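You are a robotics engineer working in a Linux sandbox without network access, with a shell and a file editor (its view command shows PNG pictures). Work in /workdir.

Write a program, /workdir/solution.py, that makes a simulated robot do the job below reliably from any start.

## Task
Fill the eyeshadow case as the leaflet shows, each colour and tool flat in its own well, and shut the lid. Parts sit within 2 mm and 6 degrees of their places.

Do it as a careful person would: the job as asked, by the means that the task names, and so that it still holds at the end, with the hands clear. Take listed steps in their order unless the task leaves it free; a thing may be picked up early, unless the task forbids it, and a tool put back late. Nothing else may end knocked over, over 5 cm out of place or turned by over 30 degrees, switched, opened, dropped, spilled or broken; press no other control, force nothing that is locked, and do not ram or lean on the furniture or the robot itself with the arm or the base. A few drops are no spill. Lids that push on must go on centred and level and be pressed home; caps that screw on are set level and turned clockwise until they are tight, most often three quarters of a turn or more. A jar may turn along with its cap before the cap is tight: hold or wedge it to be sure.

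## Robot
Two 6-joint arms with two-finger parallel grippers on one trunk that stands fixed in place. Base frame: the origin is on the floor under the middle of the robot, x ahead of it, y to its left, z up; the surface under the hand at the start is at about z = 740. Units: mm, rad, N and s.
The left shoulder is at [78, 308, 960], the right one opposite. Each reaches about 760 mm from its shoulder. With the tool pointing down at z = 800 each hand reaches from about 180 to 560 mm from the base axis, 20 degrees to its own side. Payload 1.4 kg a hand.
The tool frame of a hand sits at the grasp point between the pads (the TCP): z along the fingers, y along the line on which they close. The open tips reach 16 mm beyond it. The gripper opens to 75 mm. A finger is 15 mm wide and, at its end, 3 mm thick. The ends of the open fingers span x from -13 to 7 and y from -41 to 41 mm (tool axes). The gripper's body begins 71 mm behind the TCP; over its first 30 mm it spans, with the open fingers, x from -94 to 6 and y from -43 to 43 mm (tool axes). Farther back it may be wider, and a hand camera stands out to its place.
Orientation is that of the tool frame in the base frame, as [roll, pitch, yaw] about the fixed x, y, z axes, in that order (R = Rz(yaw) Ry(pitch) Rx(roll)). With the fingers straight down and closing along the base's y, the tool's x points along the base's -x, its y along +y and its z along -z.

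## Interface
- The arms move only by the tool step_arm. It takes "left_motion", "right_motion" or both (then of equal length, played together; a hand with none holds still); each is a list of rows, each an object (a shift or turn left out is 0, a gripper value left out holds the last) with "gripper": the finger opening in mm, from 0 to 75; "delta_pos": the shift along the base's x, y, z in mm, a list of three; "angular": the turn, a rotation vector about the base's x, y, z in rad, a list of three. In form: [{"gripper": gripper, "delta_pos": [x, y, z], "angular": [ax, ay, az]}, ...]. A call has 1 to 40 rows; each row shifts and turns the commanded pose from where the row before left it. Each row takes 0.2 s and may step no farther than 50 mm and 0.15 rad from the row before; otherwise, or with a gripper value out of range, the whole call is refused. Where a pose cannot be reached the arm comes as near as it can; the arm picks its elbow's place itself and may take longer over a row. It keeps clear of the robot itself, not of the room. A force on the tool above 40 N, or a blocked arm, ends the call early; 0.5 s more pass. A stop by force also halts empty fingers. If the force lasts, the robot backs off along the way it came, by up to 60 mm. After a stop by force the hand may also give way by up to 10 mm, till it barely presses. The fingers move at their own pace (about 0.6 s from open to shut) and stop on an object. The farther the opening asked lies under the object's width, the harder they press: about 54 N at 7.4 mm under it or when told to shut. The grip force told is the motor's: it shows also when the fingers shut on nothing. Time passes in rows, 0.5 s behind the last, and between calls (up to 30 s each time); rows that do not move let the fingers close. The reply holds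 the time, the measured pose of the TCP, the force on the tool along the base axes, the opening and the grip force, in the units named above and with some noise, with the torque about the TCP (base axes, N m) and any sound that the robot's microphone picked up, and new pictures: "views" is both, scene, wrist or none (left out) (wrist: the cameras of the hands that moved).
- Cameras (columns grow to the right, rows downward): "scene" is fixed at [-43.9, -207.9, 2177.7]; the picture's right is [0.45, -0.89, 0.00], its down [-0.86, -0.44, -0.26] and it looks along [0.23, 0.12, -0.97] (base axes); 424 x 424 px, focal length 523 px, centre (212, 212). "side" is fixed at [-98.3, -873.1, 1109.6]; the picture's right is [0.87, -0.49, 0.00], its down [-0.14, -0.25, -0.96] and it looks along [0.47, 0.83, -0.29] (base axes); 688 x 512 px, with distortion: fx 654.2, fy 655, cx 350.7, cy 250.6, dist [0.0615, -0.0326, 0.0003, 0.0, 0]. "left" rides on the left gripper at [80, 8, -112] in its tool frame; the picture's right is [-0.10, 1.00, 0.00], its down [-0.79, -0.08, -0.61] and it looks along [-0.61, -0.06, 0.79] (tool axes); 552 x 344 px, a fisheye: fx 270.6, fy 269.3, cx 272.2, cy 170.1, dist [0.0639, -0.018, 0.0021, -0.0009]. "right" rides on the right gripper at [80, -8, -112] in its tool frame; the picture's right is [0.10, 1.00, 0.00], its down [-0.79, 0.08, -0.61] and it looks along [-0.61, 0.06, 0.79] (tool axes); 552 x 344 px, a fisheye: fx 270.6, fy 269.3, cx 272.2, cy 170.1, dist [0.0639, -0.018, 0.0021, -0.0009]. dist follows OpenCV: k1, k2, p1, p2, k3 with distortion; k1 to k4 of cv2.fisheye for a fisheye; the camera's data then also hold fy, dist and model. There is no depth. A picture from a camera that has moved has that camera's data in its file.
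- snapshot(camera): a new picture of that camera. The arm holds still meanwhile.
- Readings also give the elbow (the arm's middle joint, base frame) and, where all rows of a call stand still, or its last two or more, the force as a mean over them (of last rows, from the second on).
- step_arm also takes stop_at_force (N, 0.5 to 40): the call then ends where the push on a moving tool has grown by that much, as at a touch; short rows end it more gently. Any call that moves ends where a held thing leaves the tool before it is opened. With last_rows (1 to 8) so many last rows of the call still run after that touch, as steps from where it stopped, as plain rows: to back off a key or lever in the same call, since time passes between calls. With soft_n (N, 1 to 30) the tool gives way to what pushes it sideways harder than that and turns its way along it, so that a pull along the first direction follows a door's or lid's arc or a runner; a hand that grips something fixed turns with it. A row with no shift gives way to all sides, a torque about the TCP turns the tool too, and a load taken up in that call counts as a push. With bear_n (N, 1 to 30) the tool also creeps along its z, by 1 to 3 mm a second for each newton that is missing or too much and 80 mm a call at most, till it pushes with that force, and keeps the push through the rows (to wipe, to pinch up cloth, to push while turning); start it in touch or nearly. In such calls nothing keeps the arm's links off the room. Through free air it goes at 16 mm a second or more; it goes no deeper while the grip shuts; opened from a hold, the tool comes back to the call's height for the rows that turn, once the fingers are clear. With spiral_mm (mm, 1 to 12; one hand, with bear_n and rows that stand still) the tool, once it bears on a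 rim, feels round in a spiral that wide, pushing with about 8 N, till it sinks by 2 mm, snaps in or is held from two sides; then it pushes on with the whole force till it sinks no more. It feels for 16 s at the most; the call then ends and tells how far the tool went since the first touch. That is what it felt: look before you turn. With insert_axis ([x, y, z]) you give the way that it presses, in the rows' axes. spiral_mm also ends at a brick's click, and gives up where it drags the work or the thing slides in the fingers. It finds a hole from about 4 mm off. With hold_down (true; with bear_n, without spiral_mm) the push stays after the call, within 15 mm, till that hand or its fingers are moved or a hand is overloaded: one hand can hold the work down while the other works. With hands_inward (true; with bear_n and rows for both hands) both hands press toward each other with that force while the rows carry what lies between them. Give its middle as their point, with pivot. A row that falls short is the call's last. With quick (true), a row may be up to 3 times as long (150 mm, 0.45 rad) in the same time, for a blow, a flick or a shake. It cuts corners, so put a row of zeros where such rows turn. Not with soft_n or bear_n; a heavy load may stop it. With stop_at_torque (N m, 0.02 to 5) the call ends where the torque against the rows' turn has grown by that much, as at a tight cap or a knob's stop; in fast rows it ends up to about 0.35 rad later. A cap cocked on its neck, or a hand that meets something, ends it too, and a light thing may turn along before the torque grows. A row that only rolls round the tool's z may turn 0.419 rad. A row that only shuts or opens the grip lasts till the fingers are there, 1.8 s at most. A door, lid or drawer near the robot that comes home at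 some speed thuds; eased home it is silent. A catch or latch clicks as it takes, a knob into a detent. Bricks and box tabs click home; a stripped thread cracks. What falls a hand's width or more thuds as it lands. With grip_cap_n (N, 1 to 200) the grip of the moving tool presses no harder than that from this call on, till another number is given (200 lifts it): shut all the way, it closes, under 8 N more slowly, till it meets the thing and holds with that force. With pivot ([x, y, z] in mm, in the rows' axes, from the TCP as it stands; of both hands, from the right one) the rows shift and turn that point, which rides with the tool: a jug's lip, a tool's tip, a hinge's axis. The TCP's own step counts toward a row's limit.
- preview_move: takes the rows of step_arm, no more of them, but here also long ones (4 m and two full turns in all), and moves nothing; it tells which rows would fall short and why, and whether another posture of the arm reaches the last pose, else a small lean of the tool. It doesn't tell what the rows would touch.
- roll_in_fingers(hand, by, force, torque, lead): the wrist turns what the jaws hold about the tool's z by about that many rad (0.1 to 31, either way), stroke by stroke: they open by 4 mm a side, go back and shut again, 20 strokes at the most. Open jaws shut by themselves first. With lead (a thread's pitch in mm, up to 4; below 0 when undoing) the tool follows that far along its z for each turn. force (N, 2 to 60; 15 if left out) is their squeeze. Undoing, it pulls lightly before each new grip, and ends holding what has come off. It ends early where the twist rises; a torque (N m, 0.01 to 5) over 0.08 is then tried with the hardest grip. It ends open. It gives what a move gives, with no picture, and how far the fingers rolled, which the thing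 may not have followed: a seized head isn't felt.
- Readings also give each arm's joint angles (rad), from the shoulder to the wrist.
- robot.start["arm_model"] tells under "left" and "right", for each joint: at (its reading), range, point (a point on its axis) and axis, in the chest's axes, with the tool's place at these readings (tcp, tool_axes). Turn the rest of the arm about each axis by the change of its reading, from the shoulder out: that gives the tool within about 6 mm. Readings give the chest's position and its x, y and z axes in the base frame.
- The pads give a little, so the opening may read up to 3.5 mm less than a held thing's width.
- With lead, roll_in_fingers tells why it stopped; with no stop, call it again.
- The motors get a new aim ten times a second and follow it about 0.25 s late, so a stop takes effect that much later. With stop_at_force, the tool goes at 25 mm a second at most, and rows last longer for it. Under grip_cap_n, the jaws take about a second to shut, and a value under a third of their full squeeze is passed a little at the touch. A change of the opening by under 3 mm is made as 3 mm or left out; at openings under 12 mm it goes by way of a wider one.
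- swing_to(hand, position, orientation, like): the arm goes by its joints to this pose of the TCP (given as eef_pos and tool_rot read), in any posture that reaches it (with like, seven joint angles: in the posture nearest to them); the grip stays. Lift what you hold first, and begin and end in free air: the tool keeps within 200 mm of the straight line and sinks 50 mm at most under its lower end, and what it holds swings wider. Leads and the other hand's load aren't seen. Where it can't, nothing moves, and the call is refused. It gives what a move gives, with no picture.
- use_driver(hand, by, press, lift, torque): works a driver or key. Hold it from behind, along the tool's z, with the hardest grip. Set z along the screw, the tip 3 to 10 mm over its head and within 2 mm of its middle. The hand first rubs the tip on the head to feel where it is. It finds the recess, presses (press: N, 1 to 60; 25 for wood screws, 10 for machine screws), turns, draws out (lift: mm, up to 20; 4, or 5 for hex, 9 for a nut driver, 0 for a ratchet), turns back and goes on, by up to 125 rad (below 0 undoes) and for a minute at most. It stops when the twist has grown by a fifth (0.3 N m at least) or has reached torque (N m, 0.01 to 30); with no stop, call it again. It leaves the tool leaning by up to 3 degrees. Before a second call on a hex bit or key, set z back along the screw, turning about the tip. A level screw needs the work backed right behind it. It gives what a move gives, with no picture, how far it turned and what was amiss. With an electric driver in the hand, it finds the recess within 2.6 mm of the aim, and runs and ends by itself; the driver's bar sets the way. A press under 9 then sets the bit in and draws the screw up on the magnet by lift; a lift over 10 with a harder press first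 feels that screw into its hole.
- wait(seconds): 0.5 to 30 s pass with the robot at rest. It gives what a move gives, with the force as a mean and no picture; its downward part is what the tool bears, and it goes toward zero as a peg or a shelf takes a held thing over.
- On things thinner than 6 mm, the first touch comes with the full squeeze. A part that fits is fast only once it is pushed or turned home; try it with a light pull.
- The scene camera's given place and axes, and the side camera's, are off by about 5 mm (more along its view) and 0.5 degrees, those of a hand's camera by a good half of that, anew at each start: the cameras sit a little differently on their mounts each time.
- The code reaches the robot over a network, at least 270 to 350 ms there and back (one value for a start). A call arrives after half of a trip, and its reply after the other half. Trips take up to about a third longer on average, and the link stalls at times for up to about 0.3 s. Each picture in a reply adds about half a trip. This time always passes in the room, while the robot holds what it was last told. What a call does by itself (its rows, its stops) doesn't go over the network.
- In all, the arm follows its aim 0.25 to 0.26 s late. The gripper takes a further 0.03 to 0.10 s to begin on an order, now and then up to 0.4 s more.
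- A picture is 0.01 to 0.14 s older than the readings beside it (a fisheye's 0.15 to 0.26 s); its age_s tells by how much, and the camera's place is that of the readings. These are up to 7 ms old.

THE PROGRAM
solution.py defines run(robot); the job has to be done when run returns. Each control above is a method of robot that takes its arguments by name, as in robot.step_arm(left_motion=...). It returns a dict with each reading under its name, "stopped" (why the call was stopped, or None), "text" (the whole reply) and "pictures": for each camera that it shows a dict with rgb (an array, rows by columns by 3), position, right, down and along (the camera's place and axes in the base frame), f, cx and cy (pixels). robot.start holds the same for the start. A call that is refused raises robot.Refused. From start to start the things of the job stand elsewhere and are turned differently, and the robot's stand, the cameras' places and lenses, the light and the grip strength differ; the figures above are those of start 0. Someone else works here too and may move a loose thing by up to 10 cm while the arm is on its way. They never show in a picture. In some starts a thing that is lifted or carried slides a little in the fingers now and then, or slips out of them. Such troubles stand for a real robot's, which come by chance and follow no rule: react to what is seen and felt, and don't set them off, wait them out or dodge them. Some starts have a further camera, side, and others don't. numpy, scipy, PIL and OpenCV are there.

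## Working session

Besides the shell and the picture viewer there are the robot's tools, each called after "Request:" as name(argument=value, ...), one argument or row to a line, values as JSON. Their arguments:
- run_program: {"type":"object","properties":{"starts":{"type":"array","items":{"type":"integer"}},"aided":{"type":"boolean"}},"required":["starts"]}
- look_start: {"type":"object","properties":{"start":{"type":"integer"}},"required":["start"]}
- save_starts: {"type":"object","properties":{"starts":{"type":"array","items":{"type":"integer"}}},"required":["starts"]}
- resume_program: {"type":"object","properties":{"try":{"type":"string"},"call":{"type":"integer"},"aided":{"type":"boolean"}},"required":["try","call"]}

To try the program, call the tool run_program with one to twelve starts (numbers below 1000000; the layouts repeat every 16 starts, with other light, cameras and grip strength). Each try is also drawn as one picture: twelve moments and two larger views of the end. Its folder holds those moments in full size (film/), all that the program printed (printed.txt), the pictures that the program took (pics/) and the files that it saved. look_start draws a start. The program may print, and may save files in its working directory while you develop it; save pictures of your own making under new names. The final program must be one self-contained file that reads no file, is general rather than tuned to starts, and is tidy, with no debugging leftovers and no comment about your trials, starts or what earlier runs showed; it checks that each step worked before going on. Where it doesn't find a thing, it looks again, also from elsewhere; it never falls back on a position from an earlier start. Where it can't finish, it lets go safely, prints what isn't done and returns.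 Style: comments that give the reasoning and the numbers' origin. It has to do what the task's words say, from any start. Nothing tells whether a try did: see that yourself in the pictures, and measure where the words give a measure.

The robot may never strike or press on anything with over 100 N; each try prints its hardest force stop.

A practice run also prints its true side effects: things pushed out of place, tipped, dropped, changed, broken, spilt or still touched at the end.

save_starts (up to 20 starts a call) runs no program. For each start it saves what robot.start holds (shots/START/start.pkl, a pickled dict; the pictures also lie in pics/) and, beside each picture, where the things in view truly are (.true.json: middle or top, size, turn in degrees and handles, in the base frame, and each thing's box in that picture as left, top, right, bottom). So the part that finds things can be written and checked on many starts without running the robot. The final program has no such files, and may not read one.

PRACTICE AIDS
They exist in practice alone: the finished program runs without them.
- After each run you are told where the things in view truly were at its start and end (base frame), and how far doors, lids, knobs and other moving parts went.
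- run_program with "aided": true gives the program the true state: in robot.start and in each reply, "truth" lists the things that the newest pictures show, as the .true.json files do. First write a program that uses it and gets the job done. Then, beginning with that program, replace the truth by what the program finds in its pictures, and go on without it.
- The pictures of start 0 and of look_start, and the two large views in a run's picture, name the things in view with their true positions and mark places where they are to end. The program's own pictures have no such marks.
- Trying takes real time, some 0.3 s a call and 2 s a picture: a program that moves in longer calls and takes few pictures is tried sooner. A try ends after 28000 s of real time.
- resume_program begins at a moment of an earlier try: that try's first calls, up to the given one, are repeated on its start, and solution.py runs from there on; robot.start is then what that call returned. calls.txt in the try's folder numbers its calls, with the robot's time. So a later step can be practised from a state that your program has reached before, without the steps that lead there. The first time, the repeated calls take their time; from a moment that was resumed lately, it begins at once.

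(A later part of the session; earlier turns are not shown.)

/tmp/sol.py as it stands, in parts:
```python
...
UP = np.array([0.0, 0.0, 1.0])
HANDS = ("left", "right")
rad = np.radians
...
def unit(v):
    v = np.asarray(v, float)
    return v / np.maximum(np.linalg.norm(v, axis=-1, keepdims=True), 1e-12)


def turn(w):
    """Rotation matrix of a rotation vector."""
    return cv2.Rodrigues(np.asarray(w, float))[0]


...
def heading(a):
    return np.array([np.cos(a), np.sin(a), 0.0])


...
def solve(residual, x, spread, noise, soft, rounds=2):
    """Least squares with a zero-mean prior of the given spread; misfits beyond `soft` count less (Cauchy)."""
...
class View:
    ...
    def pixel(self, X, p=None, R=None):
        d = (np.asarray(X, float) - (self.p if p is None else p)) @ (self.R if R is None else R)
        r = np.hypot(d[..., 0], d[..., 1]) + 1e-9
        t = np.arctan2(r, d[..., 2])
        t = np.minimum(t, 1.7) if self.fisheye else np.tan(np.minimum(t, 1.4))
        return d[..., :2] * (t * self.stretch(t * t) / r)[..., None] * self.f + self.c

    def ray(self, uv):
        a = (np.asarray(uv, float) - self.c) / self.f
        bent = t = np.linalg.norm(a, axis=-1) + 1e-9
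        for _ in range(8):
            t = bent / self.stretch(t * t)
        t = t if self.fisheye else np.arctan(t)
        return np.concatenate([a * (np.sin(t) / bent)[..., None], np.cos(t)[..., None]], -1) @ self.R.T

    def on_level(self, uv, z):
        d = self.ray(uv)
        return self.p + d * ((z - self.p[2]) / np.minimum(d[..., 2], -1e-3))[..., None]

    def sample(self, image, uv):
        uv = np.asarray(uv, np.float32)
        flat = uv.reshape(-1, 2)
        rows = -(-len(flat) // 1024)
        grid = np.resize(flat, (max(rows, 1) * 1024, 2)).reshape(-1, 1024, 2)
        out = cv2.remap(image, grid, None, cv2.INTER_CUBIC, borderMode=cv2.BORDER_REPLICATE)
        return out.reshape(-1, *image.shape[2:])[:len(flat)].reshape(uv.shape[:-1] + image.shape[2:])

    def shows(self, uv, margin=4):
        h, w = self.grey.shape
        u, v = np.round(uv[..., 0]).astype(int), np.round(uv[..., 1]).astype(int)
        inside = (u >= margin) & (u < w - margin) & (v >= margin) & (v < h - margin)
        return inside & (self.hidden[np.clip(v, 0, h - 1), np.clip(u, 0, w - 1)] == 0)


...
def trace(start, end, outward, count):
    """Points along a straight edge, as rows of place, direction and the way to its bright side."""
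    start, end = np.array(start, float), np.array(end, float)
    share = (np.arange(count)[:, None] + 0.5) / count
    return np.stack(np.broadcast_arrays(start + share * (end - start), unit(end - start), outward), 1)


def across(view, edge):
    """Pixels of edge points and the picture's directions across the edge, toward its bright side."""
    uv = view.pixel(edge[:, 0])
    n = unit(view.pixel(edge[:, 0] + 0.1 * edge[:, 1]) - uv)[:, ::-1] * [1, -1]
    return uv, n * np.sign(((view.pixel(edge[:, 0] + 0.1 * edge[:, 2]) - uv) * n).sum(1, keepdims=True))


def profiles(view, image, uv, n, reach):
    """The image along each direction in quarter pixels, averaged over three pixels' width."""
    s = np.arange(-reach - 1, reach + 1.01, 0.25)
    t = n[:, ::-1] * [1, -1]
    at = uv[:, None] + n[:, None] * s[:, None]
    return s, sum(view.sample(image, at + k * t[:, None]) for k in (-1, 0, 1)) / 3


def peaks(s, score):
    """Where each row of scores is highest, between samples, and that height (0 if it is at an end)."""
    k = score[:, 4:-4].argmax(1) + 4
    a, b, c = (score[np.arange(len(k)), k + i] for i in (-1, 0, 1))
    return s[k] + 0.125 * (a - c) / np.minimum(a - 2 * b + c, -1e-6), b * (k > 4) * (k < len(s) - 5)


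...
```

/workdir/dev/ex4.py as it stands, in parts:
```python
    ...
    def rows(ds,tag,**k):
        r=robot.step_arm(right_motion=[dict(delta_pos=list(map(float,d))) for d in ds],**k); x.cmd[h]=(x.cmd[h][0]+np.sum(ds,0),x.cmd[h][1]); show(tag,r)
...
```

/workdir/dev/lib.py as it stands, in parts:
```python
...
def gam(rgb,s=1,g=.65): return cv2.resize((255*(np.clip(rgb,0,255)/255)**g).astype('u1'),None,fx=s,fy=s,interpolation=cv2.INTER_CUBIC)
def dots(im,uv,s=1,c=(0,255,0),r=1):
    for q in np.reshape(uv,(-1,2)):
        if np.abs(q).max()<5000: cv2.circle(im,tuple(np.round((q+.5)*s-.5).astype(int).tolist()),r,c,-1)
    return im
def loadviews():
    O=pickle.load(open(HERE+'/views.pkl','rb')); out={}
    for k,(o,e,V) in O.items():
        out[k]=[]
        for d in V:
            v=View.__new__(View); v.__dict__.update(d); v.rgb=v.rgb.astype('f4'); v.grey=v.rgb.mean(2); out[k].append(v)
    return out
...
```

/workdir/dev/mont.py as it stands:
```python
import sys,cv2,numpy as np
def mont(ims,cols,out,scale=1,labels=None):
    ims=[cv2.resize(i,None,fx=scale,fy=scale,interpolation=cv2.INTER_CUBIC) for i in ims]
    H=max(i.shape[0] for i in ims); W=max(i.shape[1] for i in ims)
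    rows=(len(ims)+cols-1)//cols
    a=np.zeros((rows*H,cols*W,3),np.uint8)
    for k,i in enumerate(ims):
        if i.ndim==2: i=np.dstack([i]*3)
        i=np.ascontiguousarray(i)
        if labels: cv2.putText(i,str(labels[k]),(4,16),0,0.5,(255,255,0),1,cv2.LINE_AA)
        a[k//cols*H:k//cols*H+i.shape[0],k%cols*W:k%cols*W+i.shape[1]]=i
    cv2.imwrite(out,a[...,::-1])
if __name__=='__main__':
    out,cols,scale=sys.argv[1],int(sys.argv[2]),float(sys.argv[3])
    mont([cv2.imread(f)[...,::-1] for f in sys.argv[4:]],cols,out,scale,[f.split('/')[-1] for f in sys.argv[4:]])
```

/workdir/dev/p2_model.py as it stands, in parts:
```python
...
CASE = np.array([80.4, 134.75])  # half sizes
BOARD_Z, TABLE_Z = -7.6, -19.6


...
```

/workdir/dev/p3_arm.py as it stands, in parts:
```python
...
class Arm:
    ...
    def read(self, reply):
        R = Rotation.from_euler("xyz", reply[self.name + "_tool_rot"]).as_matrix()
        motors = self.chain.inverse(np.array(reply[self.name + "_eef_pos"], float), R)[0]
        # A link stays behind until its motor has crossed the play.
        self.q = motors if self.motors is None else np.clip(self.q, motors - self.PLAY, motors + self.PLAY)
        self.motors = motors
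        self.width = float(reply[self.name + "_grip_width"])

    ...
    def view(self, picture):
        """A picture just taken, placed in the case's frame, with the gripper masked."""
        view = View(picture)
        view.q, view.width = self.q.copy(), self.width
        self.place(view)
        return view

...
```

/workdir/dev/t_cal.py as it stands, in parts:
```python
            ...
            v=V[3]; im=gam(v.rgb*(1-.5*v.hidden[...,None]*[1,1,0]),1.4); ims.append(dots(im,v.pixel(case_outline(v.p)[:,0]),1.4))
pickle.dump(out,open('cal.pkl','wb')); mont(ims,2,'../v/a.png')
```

View /workdir/v/a.png

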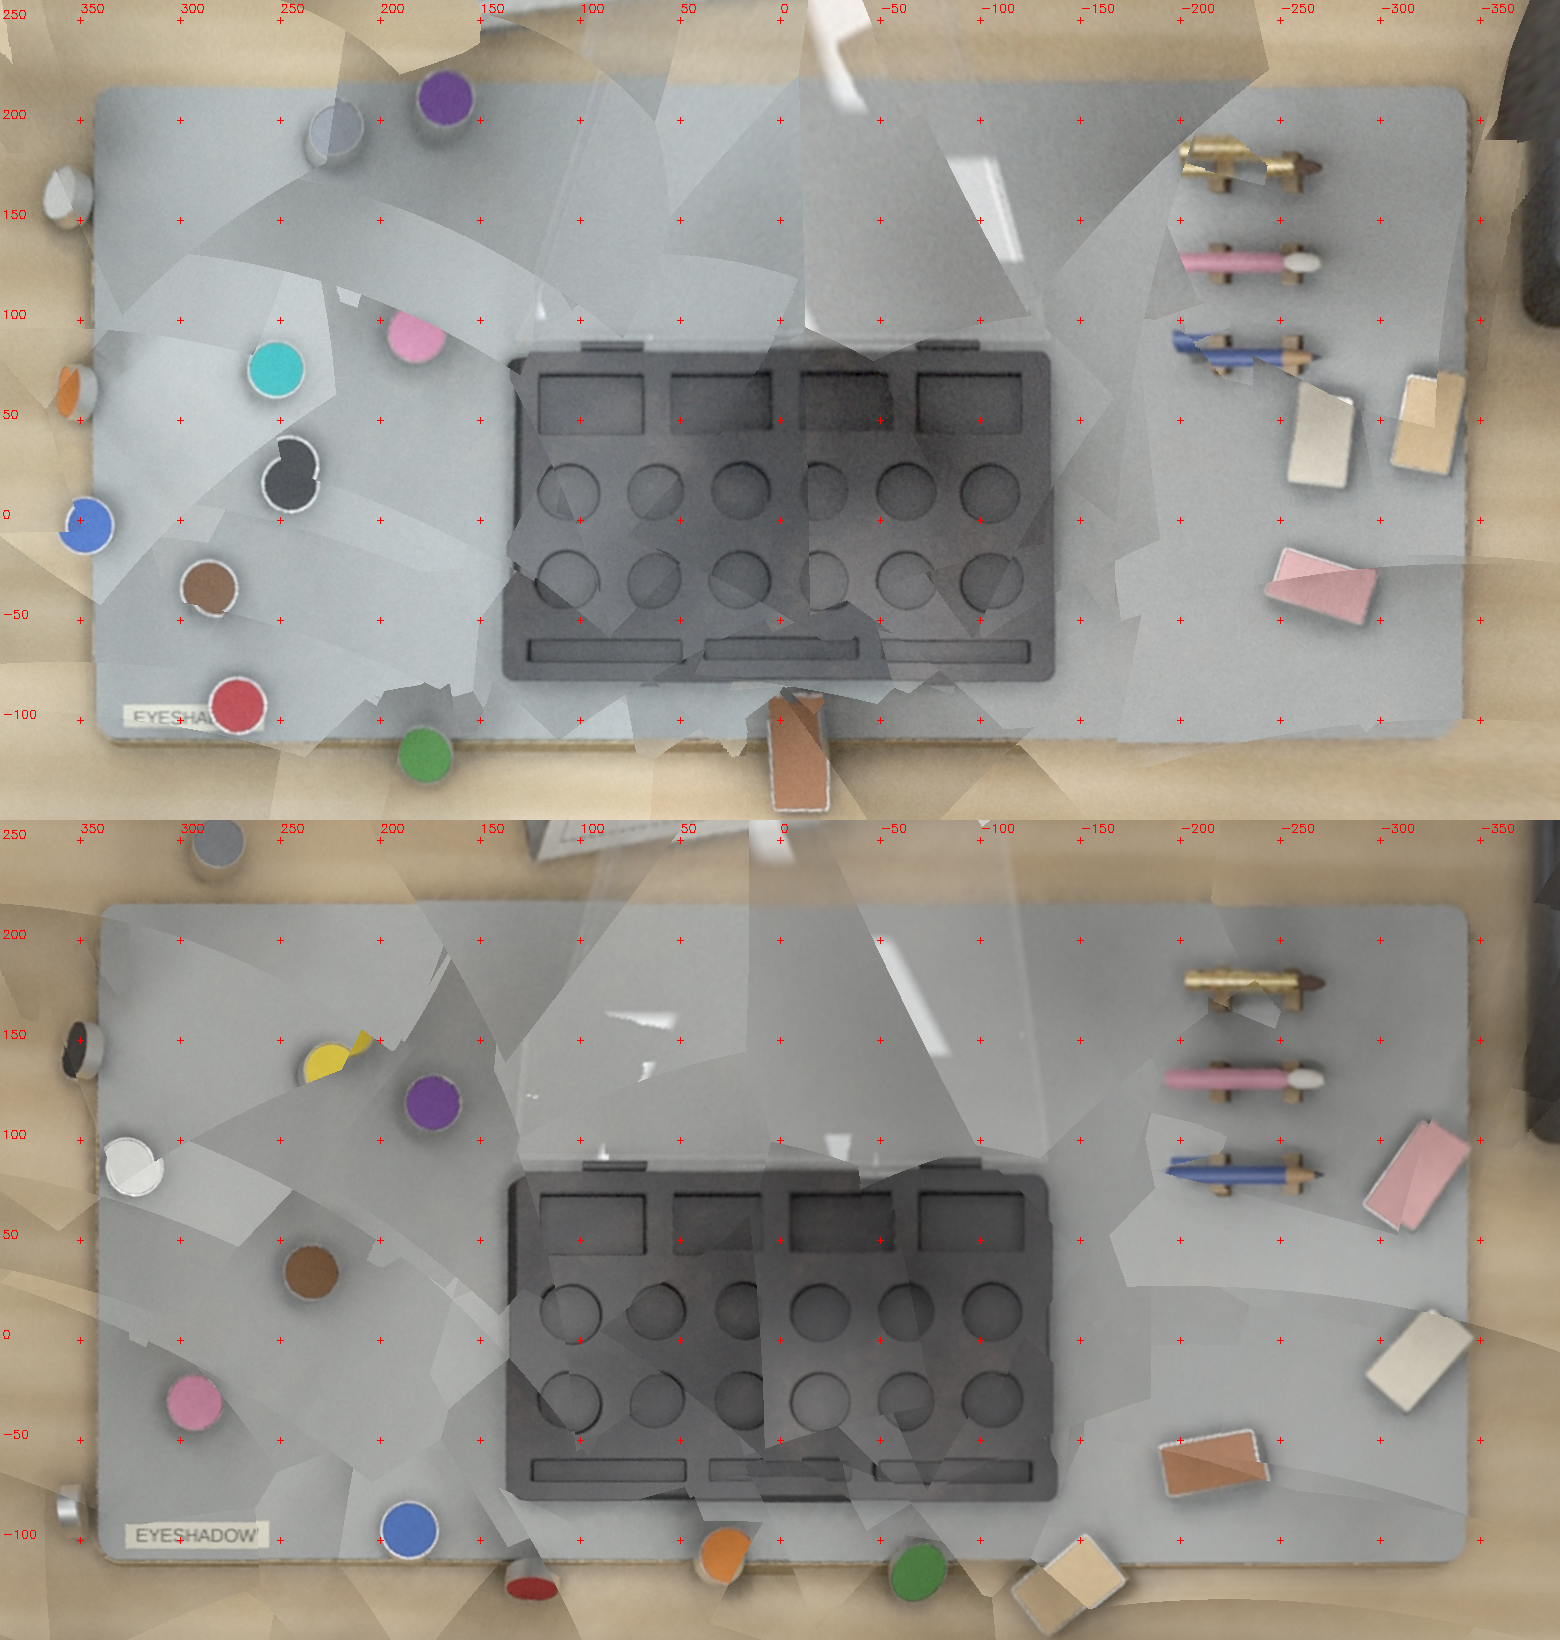

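```bash
cd /workdir/dev
python3 - <<'E'
s=open('p2_model.py').read()
s=s.replace('''BOARD_Z, TABLE_Z = -7.6, -19.6
''','''BOARD = np.array([[-109.5, -342.3], [218.5, 342.3]])  # corners
WELL_Z, BOARD_Z, TABLE_Z = -3.8, -7.6, -19.6
PAN_HEIGHT = 9.0


def outside(xy, low, high):
    """Distance of points from a rectangle, below zero inside it."""
    d = np.maximum(low - xy[..., :2], xy[..., :2] - high)
    return np.minimum(d.max(-1), 0) + np.linalg.norm(np.maximum(d, 0), axis=-1)


def ground(xy, grow=0.0):
    """Height of case, board or table under points, with their edges moved out by `grow`."""
    return np.where(outside(xy, -CASE, CASE) < grow, 0.0, np.where(outside(xy, *BOARD) < grow, BOARD_Z, TABLE_Z))


class Shape:
    """A pan: its half sizes, and the outline of the powder, which ends `rim` short of them."""

    def __init__(self, length, width, rim):
        self.round = length == width
        self.half = np.array([length, width]) / 2
        self.face = self.half - rim
        self.moments = self.face / (2 if self.round else np.sqrt(3))
        self.area = self.face.prod() * (np.pi if self.round else 4)
        if self.round:
            out = np.array([heading(a) for a in np.arange(48) * np.pi / 24])
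            self.edge = np.stack([out * self.face[0], np.cross(UP, out), out], 1)
            self.corners = out[::2] * self.half[0]
        else:
            sides = []
            for axis in (0, 1):
                for sign in (-1, 1):
                    out, run = sign * np.eye(3)[axis], np.eye(3)[1 - axis] * (self.face[1 - axis] - 2)
                    sides.append(trace(out * self.face[axis] - run, out * self.face[axis] + run, out, 10 + 8 * axis))
            self.edge = np.concatenate(sides)
            self.corners = np.array([[x, y, 0] for x in (-1, 0, 1) for y in (-1, 0, 1) if x or y]) * [*self.half, 0]

    def hull(self, p, R):
        """Points round the top and the bottom of a pan whose face has this pose."""
        return p + np.concatenate([self.corners, self.corners - PAN_HEIGHT * UP]) @ R.T


ROUND, DEEP = Shape(27, 27, 0.6), Shape(49, 28, 0.6)
''')
open('p2_model.py','w').write(s)
E
cat > p4_pans.py <<'E'


# ---------------------------------------------------------------- finding pans

# Brightness, and two colour differences that count double: the metal round the powder has every brightness.
OPPONENT = np.array([[1, 1, 1], [3, -3, 0], [1.7, 1.7, -3.4]], np.float32).T / 3


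def board_colour(view):
    """The grey board's colour in this picture, against which all others are taken; None if it is not in sight."""
    x, y = np.meshgrid(np.arange(-100, 215, 12.0), np.arange(-330, 335, 12.0))
    X = np.stack([x.ravel(), y.ravel(), np.full(x.size, BOARD_Z)], 1)
    X = X[(np.abs(X[:, 1]) > CASE[1] + 12) | (X[:, 0] < -CASE[0] - 8)]
    uv = view.pixel(X)
    seen = view.shows(uv, 8) & (unit(X - view.p)[:, 2] < -0.4)
    return np.median(view.sample(view.rgb, uv[seen]), axis=0) if seen.sum() > 20 else None


def patches(view):
    """Outlines of evenly coloured, convex patches that could be a pan's face."""
    smooth = cv2.GaussianBlur(np.sqrt(view.rgb + 8), (0, 0), 1.0) @ OPPONENT
    slope = np.sqrt((cv2.Sobel(smooth, -1, 1, 0) ** 2 + cv2.Sobel(smooth, -1, 0, 1) ** 2).sum(2))
    found = []
    for level in np.percentile(slope, 35) * np.array([9, 5.5, 3.6, 2.6, 2.0]):
        even = cv2.morphologyEx(((slope < level) & (view.hidden == 0)).astype(np.uint8), cv2.MORPH_OPEN, np.ones((3, 3)))
        _, labels, stats, middles = cv2.connectedComponentsWithStats(even, connectivity=4)
        spots = view.on_level(middles, BOARD_Z)
        mm = np.linalg.norm(spots - view.p, axis=1) / view.f[0]
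        area = stats[:, 4] * mm ** 2
        for k in np.nonzero((stats[:, 4] > 25) & (area > 60) & (area < 2000) & (mm < 2))[0]:
            x, y, w, h, count = stats[k]
            hull = cv2.convexHull(np.argwhere(labels[y:y + h, x:x + w] == k)[:, ::-1].astype(np.int32))[:, 0] + [x, y]
            if count > 0.85 * cv2.contourArea(hull) and all(np.linalg.norm(middles[k] - m) > 2.5 for m, _ in found):
                # The slope at an edge is some two pixels wide.
                ring = 2.2 * np.array([heading(a)[:2] for a in np.arange(12) * np.pi / 6])
                found.append((middles[k], cv2.convexHull((hull[:, None] + ring).reshape(-1, 2).astype(np.float32))[:, 0]))
    return [hull for _, hull in found]


def poses_of(view, uv, shape):
    """The poses in which a face of this shape has the outline's middle and second moments."""
    rays = view.ray(uv)
    axis = unit(rays.mean(0))
    right = unit(np.cross(view.R[:, 1], axis))
    frame = np.c_[right, np.cross(axis, right), axis]
    flat = 1000 * rays @ frame[:, :2] / (rays @ axis)[:, None]
    m = cv2.moments(flat.astype(np.float32))
    middle = np.array([m["m10"], m["m01"]]) / m["m00"]
    sizes, axes = np.linalg.eigh(np.array([[m["mu20"], m["mu11"]], [m["mu11"], m["mu02"]]]) / m["m00"])
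    root = axes * np.sqrt(np.maximum(sizes, 1e-3)) @ axes.T
    # Stretched to equal moments a rectangle is a square, whose sides show its turn.
    angle = rad(cv2.minAreaRect(((flat - middle) @ np.linalg.inv(root)).astype(np.float32))[2])
    for spin in (0.0,) if shape.round else (angle, angle + np.pi / 2):
        A = root @ turn([0, 0, spin])[:2, :2] / shape.moments
        _, s, vt = np.linalg.svd(A)
        for sign in (-1, 1):
            long, short = (frame @ np.vstack([A / s[0], sign * np.sqrt(1 - (s[1] / s[0]) ** 2) * vt[1]])).T
            yield view.p + frame @ np.r_[middle, 1000] / s[0], np.c_[long, -short, np.cross(short, long)]


def placed(edge, p, R):
    edge = edge @ R.T
    edge[:, 0] += p
    return edge


class Sight:
    """Where a face's outline runs in one picture: going outward, the first clear step away from its colour."""

    def __init__(self, view, shape, p, R, reach, grow=0.0):
        self.view = view
        inner = view.pixel(p + np.concatenate([shape.edge[::2, 0] * 0.3, shape.edge[:, 0] * 0.62]) @ R.T)
        inner = view.sample(view.rgb, inner[view.shows(inner, 1)])
        edge = shape.edge.copy()
        edge[:, 0] += grow * edge[:, 2]
        uv, n = across(view, placed(edge, p, R))
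        seen = view.shows(uv - n * reach, 2) & view.shows(uv + n * 2, 2)
        self.index, self.uv, self.n = np.zeros(0, int), uv[:0], n[:0]
        self.shown, self.colour, self.grain, self.rim = seen.mean(), np.ones(3), np.inf, 0.0
        if len(inner) < 12 or seen.sum() < 8:
            return
        self.colour = np.median(inner, axis=0)
        self.grain = np.median(np.linalg.norm((inner - self.colour) @ OPPONENT, axis=1))
        s, rgb = profiles(view, view.rgb, uv[seen], n[seen], reach)
        change = ndi.gaussian_filter1d((rgb - self.colour) @ OPPONENT, 2.0, axis=1)
        slope = 4 * np.gradient(np.linalg.norm(change, axis=2), axis=1)
        least = np.maximum(0.4 * slope.max(1, keepdims=True), 2.5)
        top = (slope >= least) & (slope >= np.roll(slope, -1, 1)) & (slope >= np.roll(slope, 1, 1))
        first = top[:, 2:].argmax(1) + 2
        offset, height = peaks(s, np.where(np.arange(len(s)) <= first[:, None] + 1, slope, 0))
        good = height >= least[:, 0]
        self.index, self.uv, self.n = np.nonzero(seen)[0][good], (uv[seen] + n[seen] * offset[:, None])[good], n[seen][good]
        if good.any():
            beyond = np.minimum(first + 3, len(s) - 1)
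            self.rim = np.median(change[np.arange(len(first)), beyond, 0][good])

    def misfit(self, shape, p, R, grow, shift=0.0):
        edge = shape.edge[self.index]
        return ((self.view.pixel(p + (edge[:, 0] + grow * edge[:, 2]) @ R.T) + shift - self.uv) * self.n).sum(1)


class Fit:
    """The pose of a face that best explains some sights, held near (p, R) within `spread` (mm and 0.01 rad)."""

    def __init__(self, shape, sights, p, R, spread, floor=None, grow=0.0, give=0.3):
        def pose(x):
            return p + x[:3], turn(0.01 * x[3:6]) @ R

        def misfit(x):
            # Each earlier picture may be shifted a little: the camera's place is not known as sharply.
            at, axes = pose(x)
            shifts = np.r_[x[7:], 0, 0].reshape(-1, 2)
            out = [s.misfit(shape, at, axes, grow + x[6], d) for s, d in zip(sights, shifts)]
            if floor is not None:
                out.append(np.full(25, 0.2 * (shape.hull(at, axes)[:, 2].min() - floor)))
            return np.concatenate(out)

        spread = np.r_[spread, give, np.full(2 * len(sights) - 2, 1.2)]
        x = solve(misfit, np.zeros(len(spread)), spread, 0.7, 0.5, rounds=3)
        self.shape, self.sights, (self.p, self.R), self.grow = shape, sights, pose(x), grow + x[6]
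        r = misfit(x)
        count = sum(len(s.index) for s in sights)
        shown = sum(s.shown for s in sights) * len(shape.edge)
        self.support = (np.abs(r[:count]) < 0.7).sum() / max(shown, 1)
        self.cost = 0.5 * np.log1p((r / 0.5) ** 2).sum() + 0.8 * (shown - count) + ((x / spread) ** 2).sum()
        self.tilt = np.arccos(np.clip(self.R[2, 2], -1, 1))


FREE = np.array([30, 30, 30, 50, 50, 50])
FLAT = np.array([30, 30, 0.5, 0.5, 0.5, 50])


def levelled(R):
    return turn([0, 0, np.arctan2(R[1, 0], R[0, 0])])


def rest(shape, sights, p, R):
    """The likeliest way in which a pan near this pose rests: flat on a surface, or leaning with its foot on one."""
    eye, fits = sights[-1].view.p, []
    for floor in (TABLE_Z, BOARD_Z, 0.0, WELL_Z):
        for axes, spread in ((levelled(R), FLAT), (R, FREE)):
            flat = spread is FLAT
            rise = -shape.hull(np.zeros(3), axes)[:, 2].min()
            scale = (floor + rise - eye[2]) / (p[2] - eye[2])
            at = eye + (p - eye) * scale
            hull = shape.hull(at, axes)
            foot = at if flat else hull[hull[:, 2].argmin()]
            surface = 0.0 if floor == WELL_Z else floor
            if abs(scale - 1) > 0.17 or not ground(foot, -4) <= surface <= ground(foot, 4) or (flat and R[2, 2] < 0.9):
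                continue
            fit = Fit(shape, sights, at, axes, spread, None if flat else floor)
            hull = shape.hull(fit.p, fit.R)
            # Nothing reaches into the board, and a pan can only lean where there is an edge to lean on.
            fit.cost += max(0, (np.minimum(ground(hull, -2), BOARD_Z) - hull[:, 2]).max() - 1.5) ** 2
            if not flat:
                propped = floor == WELL_Z or (ground(hull, 3).max() > floor and fit.tilt > 0.2)
                fit.cost += 3 if propped or fit.tilt > 1.35 else 9
            fit.floor, fit.flat = floor, flat
            fits.append(fit)
    return min(fits, key=lambda f: f.cost, default=None)


def find_pans(view, near=None, radius=0.0):
    """All faces in a picture, or those round a place, each as the list of its possible poses, best first."""
    found = []
    for uv in patches(view):
        spot = view.on_level(uv.mean(0), BOARD_Z)
        if near is not None and np.linalg.norm((spot - near)[:2]) > radius + 20:
            continue
        fits = []
        for shape in (ROUND, DEEP):
            for p, R in poses_of(view, uv, shape):
                if abs(np.linalg.norm(p - view.p) / np.linalg.norm(spot - view.p) - 1) > 0.3 or R[2, 2] < -0.35:
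                    continue
                for reach in (3.5, 2.5):
                    fit = Fit(shape, [Sight(view, shape, p, R, reach)], p, R, FREE, give=0.01)
                    p, R = fit.p, fit.R
                    if fit.support < 0.45:
                        break
                if fit.support > 0.65 and fit.sights[0].shown > 0.6:
                    fits.append(rest(shape, fit.sights, p, R))
        fits = sorted((f for f in fits if f and f.support > 0.6), key=lambda f: f.cost / len(f.shape.edge))
        if fits:
            found.append([f for f in fits if f.shape is fits[0].shape])
    found.sort(key=lambda fits: fits[0].cost)
    return [f for k, f in enumerate(found) if all(np.linalg.norm(f[0].p - g[0].p) > 9 for g in found[:k])]
E
cat > t_pan.py <<'E'
from lib import *
VV=loadviews(); O=pickle.load(open('views.pkl','rb')); rows=[]
def short(n): return n.replace(' eyeshadow pan','').replace('deep ','').replace(' pan','')
for s in (10,1,14,2):
    org=np.mean([O[s,h][0]+O[s,h][1][:3] for h in HANDS],0); org[2]=759.6; T={}
    for h in HANDS:
        for v in VV[s,h]:
            for t in v.truth or []: T.setdefault(short(t['name']),t)
    t0=time.time(); n=0
    for h in HANDS:
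        for k,v in enumerate(VV[s,h]):
            if v.tag=='grip' and k: continue
            for t in v.truth or []: T[short(t['name'])]=t
            b=board_colour(v); n+=1
            for fits in find_pans(v):
                f=fits[0]; c=f.p-4.5*f.R[:,2]; nm=min(T,key=lambda n:np.linalg.norm((np.array(T[n]['centre'])-org-c)[:2])); d=c-(np.array(T[nm]['centre'])-org)
                if np.linalg.norm(d[:2])>24: nm='?'
                S=f.sights[0]
                rows.append(dict(s=s,h=h,k=k,nm=nm,c=c,d=d,round=f.shape.round,tilt=np.degrees(f.tilt),ttilt=T[nm]['tilt'] if nm!='?' else 0,col=S.colour,b=b,rim=S.rim,grain=S.grain,cost=f.cost,sup=f.support,grow=f.grow,dist=np.linalg.norm(f.p-v.p),tag=short(v.tag),floor=f.floor,uv=v.pixel(f.p)))
    print(s,n,(time.time()-t0)/n)
pickle.dump(rows,open('rows.pkl','wb'))
E
python3 t_pan.py
cat > t_rows.py <<'E'
import pickle,numpy as np,sys
np.set_printoptions(suppress=True,precision=2,linewidth=220)
R=pickle.load(open('rows.pkl','rb'))
for s in map(int,sys.argv[1:]):
    for nm in sorted({r['nm'] for r in R if r['s']==s}):
        A=[r for r in R if r['s']==s and r['nm']==nm]; g=lambda k:np.array([r[k] for r in A])
        if nm=='?': print(s,'?',len(A),'oncase',sum(abs(r['c'][0])<80 and abs(r['c'][1])<135 for r in A)); continue
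        col=np.array([r['col']/r['b'] for r in A if r['b'] is not None])
        print(f"{s} {nm:9s} n{len(A):2d} own{sum(r['tag']==nm for r in A)} t{A[0]['ttilt']:3.0f}",np.percentile(g('tilt'),[0,50,100]).round(0),'d',np.median(g('d'),0).round(1),np.median(np.abs(g('c')-np.median(g('c'),0)),0).round(1),'col',np.median(col,0),f"grow {np.median(g('grow')):.2f} rim {np.median(g('rim')):.0f} sup {np.median(g('sup')):.2f}")
E
python3 t_rows.py 10 14
```

```text
10 40 0.9279156863689423
1 40 1.0094854533672333
14 39 1.07794599655347
2 39 0.853339922733796
10 ? 334 oncase 159
10 black     n13 own3 t180 [  0.   0. 114.] d [ 8.5 -1.2  0.5] [0.9 1.5 0. ] col [0.98 0.96 0.94] grow -0.02 rim -18 sup 0.88
10 blue      n13 own1 t  0 [0. 0. 0.] d [8.  0.4 0.5] [0.9 1.  0. ] col [0.31 0.54 1.13] grow -0.02 rim 33 sup 1.00
10 bronze    n 8 own1 t  0 [ 0.  0. 11.] d [ 7.4 -3.9  0.5] [1.4 1.9 0.1] col [0.97 0.61 0.4 ] grow -0.20 rim 22 sup 0.97
10 brown     n 8 own2 t 33 [33. 46. 99.] d [8.8 2.  2.4] [0.8 2.3 1.3] col [0.57 0.37 0.24] grow -0.05 rim 47 sup 1.00
10 champagne n 4 own1 t  0 [0. 0. 0.] d [ 7.5 -5.4  0.5] [0.2 0.5 0. ] col [1.27 1.05 0.76] grow 0.04 rim -28 sup 0.96
10 green     n15 own1 t  0 [0. 0. 0.] d [8.2 0.5 0.5] [1.3 1.1 0. ] col [0.47 0.91 0.39] grow -0.02 rim 39 sup 1.00
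10 grey      n17 own0 t  0 [  0.   0. 111.] d [ 4.4 -0.9  0.5] [3.8 3.7 0. ] col [0.84 0.85 0.91] grow -0.03 rim -9 sup 0.85
10 orange    n 6 own3 t 90 [21. 74. 90.] d [ 7.6 -1.3  0.4] [1.  0.5 0.4] col [1.01 0.5  0.16] grow -0.02 rim 15 sup 0.96
10 pearl     n 5 own1 t  0 [ 0.  0. 14.] d [ 6.9 -5.2  0.5] [0.7 1.2 0. ] col [1.43 1.36 1.25] grow -0.17 rim -61 sup 1.00
10 pink      n 7 own2 t 90 [88. 89. 90.] d [ 8.7 -1.1 -0.5] [0.2 1.2 0.1] col [1.06 0.56 0.68] grow -0.02 rim -6 sup 0.96
10 red       n 6 own2 t 37 [36. 63. 92.] d [8.4 2.5 2.5] [2.1 3.4 1. ] col [0.88 0.2  0.22] grow -0.03 rim 33 sup 1.00
10 rose      n 4 own1 t  0 [0. 0. 0.] d [ 8.8 -3.9  0.4] [0.9 1.7 0. ] col [1.38 0.99 1.  ] grow -0.19 rim -32 sup 1.00
10 teal      n11 own1 t  0 [0. 0. 0.] d [7.5 1.1 0.5] [1.7 0.9 0. ] col [0.19 0.93 0.95] grow -0.03 rim 21 sup 1.00
10 white     n 7 own2 t 36 [32. 36. 88.] d [ 7.8 -0.2  0.5] [0.6 4.1 0.5] col [1.3  1.27 1.26] grow -0.02 rim -62 sup 1.00
10 yellow    n 1 own0 t  0 [0. 0. 0.] d [ 5.7 -2.5  0.5] [0. 0. 0.] col [1.31 1.09 0.23] grow -0.05 rim -11 sup 1.00
14 ? 375 oncase 227
14 black     n 2 own2 t 49 [48. 48. 48.] d [-1.6  2.7  0.9] [1.  0.3 0. ] col [0.2  0.18 0.18] grow -0.02 rim 56 sup 1.00
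14 blue      n12 own1 t  0 [0. 0. 0.] d [0.4 2.4 0.5] [0.5 1.  0. ] col [0.33 0.56 1.17] grow -0.05 rim 29 sup 1.00
14 bronze    n12 own1 t  0 [0. 0. 0.] d [ 0.2 -0.   0.5] [0.4 1.7 0. ] col [1.02 0.64 0.42] grow -0.06 rim 20 sup 1.00
14 brown     n11 own1 t  0 [ 0.  0. 61.] d [0.5 3.5 0.5] [0.8 0.5 0. ] col [0.68 0.44 0.28] grow -0.03 rim 47 sup 1.00
14 champagne n13 own1 t 20 [17. 21. 46.] d [ 0.8  1.2 -0.1] [1.9 2.8 0.4] col [1.32 1.09 0.79] grow -0.12 rim -29 sup 0.94
14 green     n 8 own2 t 53 [45. 51. 76.] d [-0.1 -0.   0.8] [4.1 0.4 0.5] col [0.4  0.78 0.34] grow -0.03 rim 14 sup 0.97
14 grey      n 4 own1 t  0 [  0.  53. 106.] d [-1.3  3.7  4.3] [0.7 0.4 4.8] col [0.8  0.81 0.86] grow -0.05 rim 10 sup 0.88
14 orange    n14 own1 t  0 [ 0.  0. 95.] d [0.6 0.2 0.5] [0.6 1.1 0. ] col [1.55 0.79 0.32] grow -0.03 rim 14 sup 1.00
14 pearl     n 7 own1 t  0 [  0.   0. 114.] d [-1.   0.3  0.5] [1.  2.  0.1] col [1.48 1.4  1.28] grow -0.06 rim -61 sup 1.00
14 pink      n 9 own1 t  0 [0. 0. 0.] d [0.4 2.1 0.5] [0.7 1.2 0. ] col [1.54 0.88 1.16] grow -0.04 rim -35 sup 1.00
14 purple    n14 own1 t  0 [ 0.  0. 70.] d [1.  2.9 0.5] [0.7 1.3 0. ] col [0.68 0.38 0.97] grow -0.04 rim 22 sup 1.00
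14 red       n 2 own1 t 90 [88. 89. 90.] d [0.1 2.2 0.6] [0.1 1.1 0.1] col [0.64 0.31 0.25] grow -0.03 rim 39 sup 0.84
14 rose      n 6 own1 t  0 [ 0.  0. 91.] d [-1.2  0.4  0.5] [1.8 3.  0.1] col [1.37 0.95 0.96] grow -0.01 rim -34 sup 1.00
14 teal      n 2 own0 t 90 [103. 106. 109.] d [ 1.7 -2.9  7.2] [0.8 8.2 6. ] col [0.6  0.56 0.51] grow -0.05 rim 43 sup 0.77
14 white     n 8 own1 t  0 [ 0.  0. 38.] d [0.7 3.3 0.5] [1.4 0.2 0. ] col [1.52 1.5  1.49] grow -0.06 rim -68 sup 1.00
14 yellow    n 8 own1 t  0 [ 0.  0. 90.] d [0.8 3.6 0.5] [1.2 0.9 0. ] col [1.46 1.22 0.24] grow -0.03 rim -16 sup 1.00
```

```bash
cd /workdir/dev; cat > t_tmp.py <<'E'
from lib import *
VV=loadviews(); R=pickle.load(open('rows.pkl','rb'))
A=[r for r in R if (r['nm']=='?' or abs(r['tilt']-r['ttilt'])>15 and r['ttilt']<170) and not (abs(r['c'][0])<80 and abs(r['c'][1])<135)]
print(len(A),len(R)); A=[r for r in A if r['dist']<400 and (VV[r['s'],r['h']][r['k']].p[2]-r['c'][2])/r['dist']>.45]; print(len(A))
ims=[];lab=[]
for r in A[::max(1,len(A)//88)][:88]:
    v=VV[r['s'],r['h']][r['k']]; im=gam(cv2.getRectSubPix(v.rgb,(70,70),tuple(map(float,r['uv']))),2); dots(im,[34.5,34.5],2,(255,0,0))
    cv2.putText(im,f"{'R' if r['round'] else 'D'} t{r['tilt']:.0f} s{r['sup']:.2f} c{r['cost']:.0f}",(2,134),0,.42,(255,0,0)); ims.append(im); lab.append(r['nm']+f" {r['dist']:.0f}")
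mont(ims,11,'../v/a.png',1,lab)
E
python3 t_tmp.py
```

```text
677 1940
382
```

View /workdir/v/a.png

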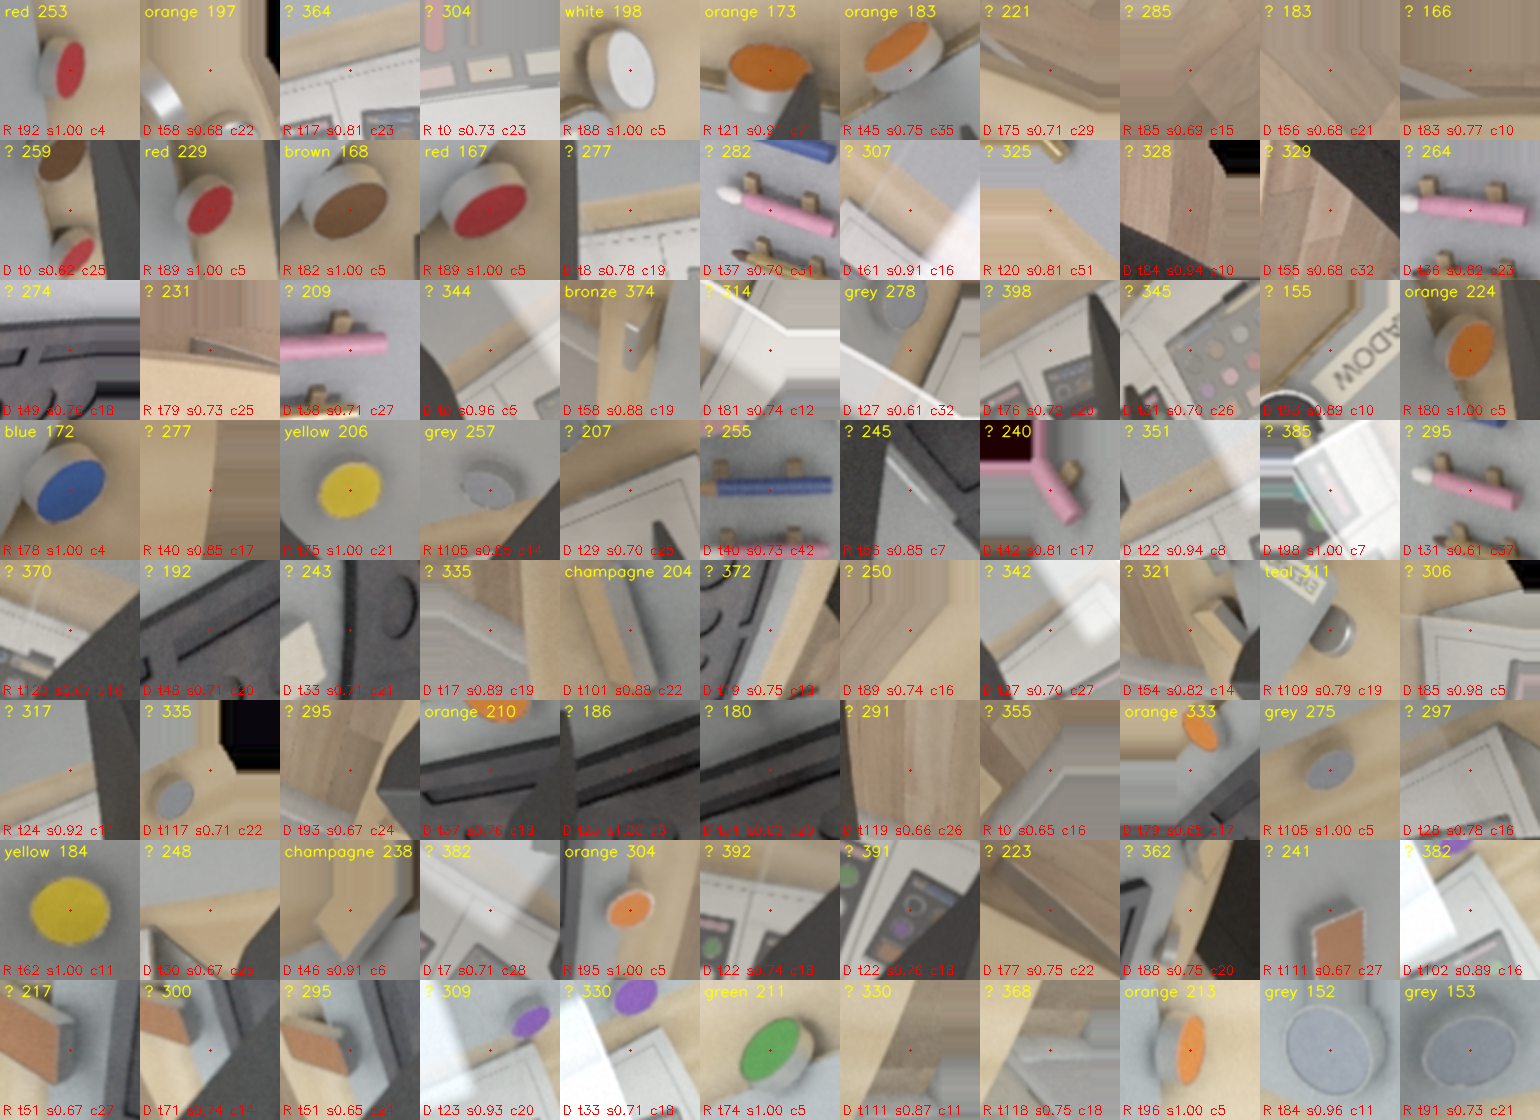

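```bash
cd /workdir/dev
cat > t_tmp.py <<'E'
from lib import *
VV=loadviews(); ims=[]
for s,h,k in ((2,'left',0),(2,'left',1),(1,'right',0),(1,'right',1)):
    v=[v for v in VV[s,h] if v.tag=='lid'][k]; im=gam(v.rgb,1.42,1.1); a=rad(30)
    H=np.array([83,0,4.]); d=np.array([np.cos(a),0,np.sin(a)])
    E=np.concatenate([trace(H+[0,y,0],H+[0,y,0]+160*d,UP,9) for y in (-134.7,134.7)]+[trace(H+160*d+[0,-134,0],H+160*d+[0,134,0],UP,13)])
    ims.append(dots(im,v.pixel(E[:,0]),1.42,(255,0,0)))
mont(ims,2,'../v/a.png')
E
python3 t_tmp.py
```

```text
(no output)
```

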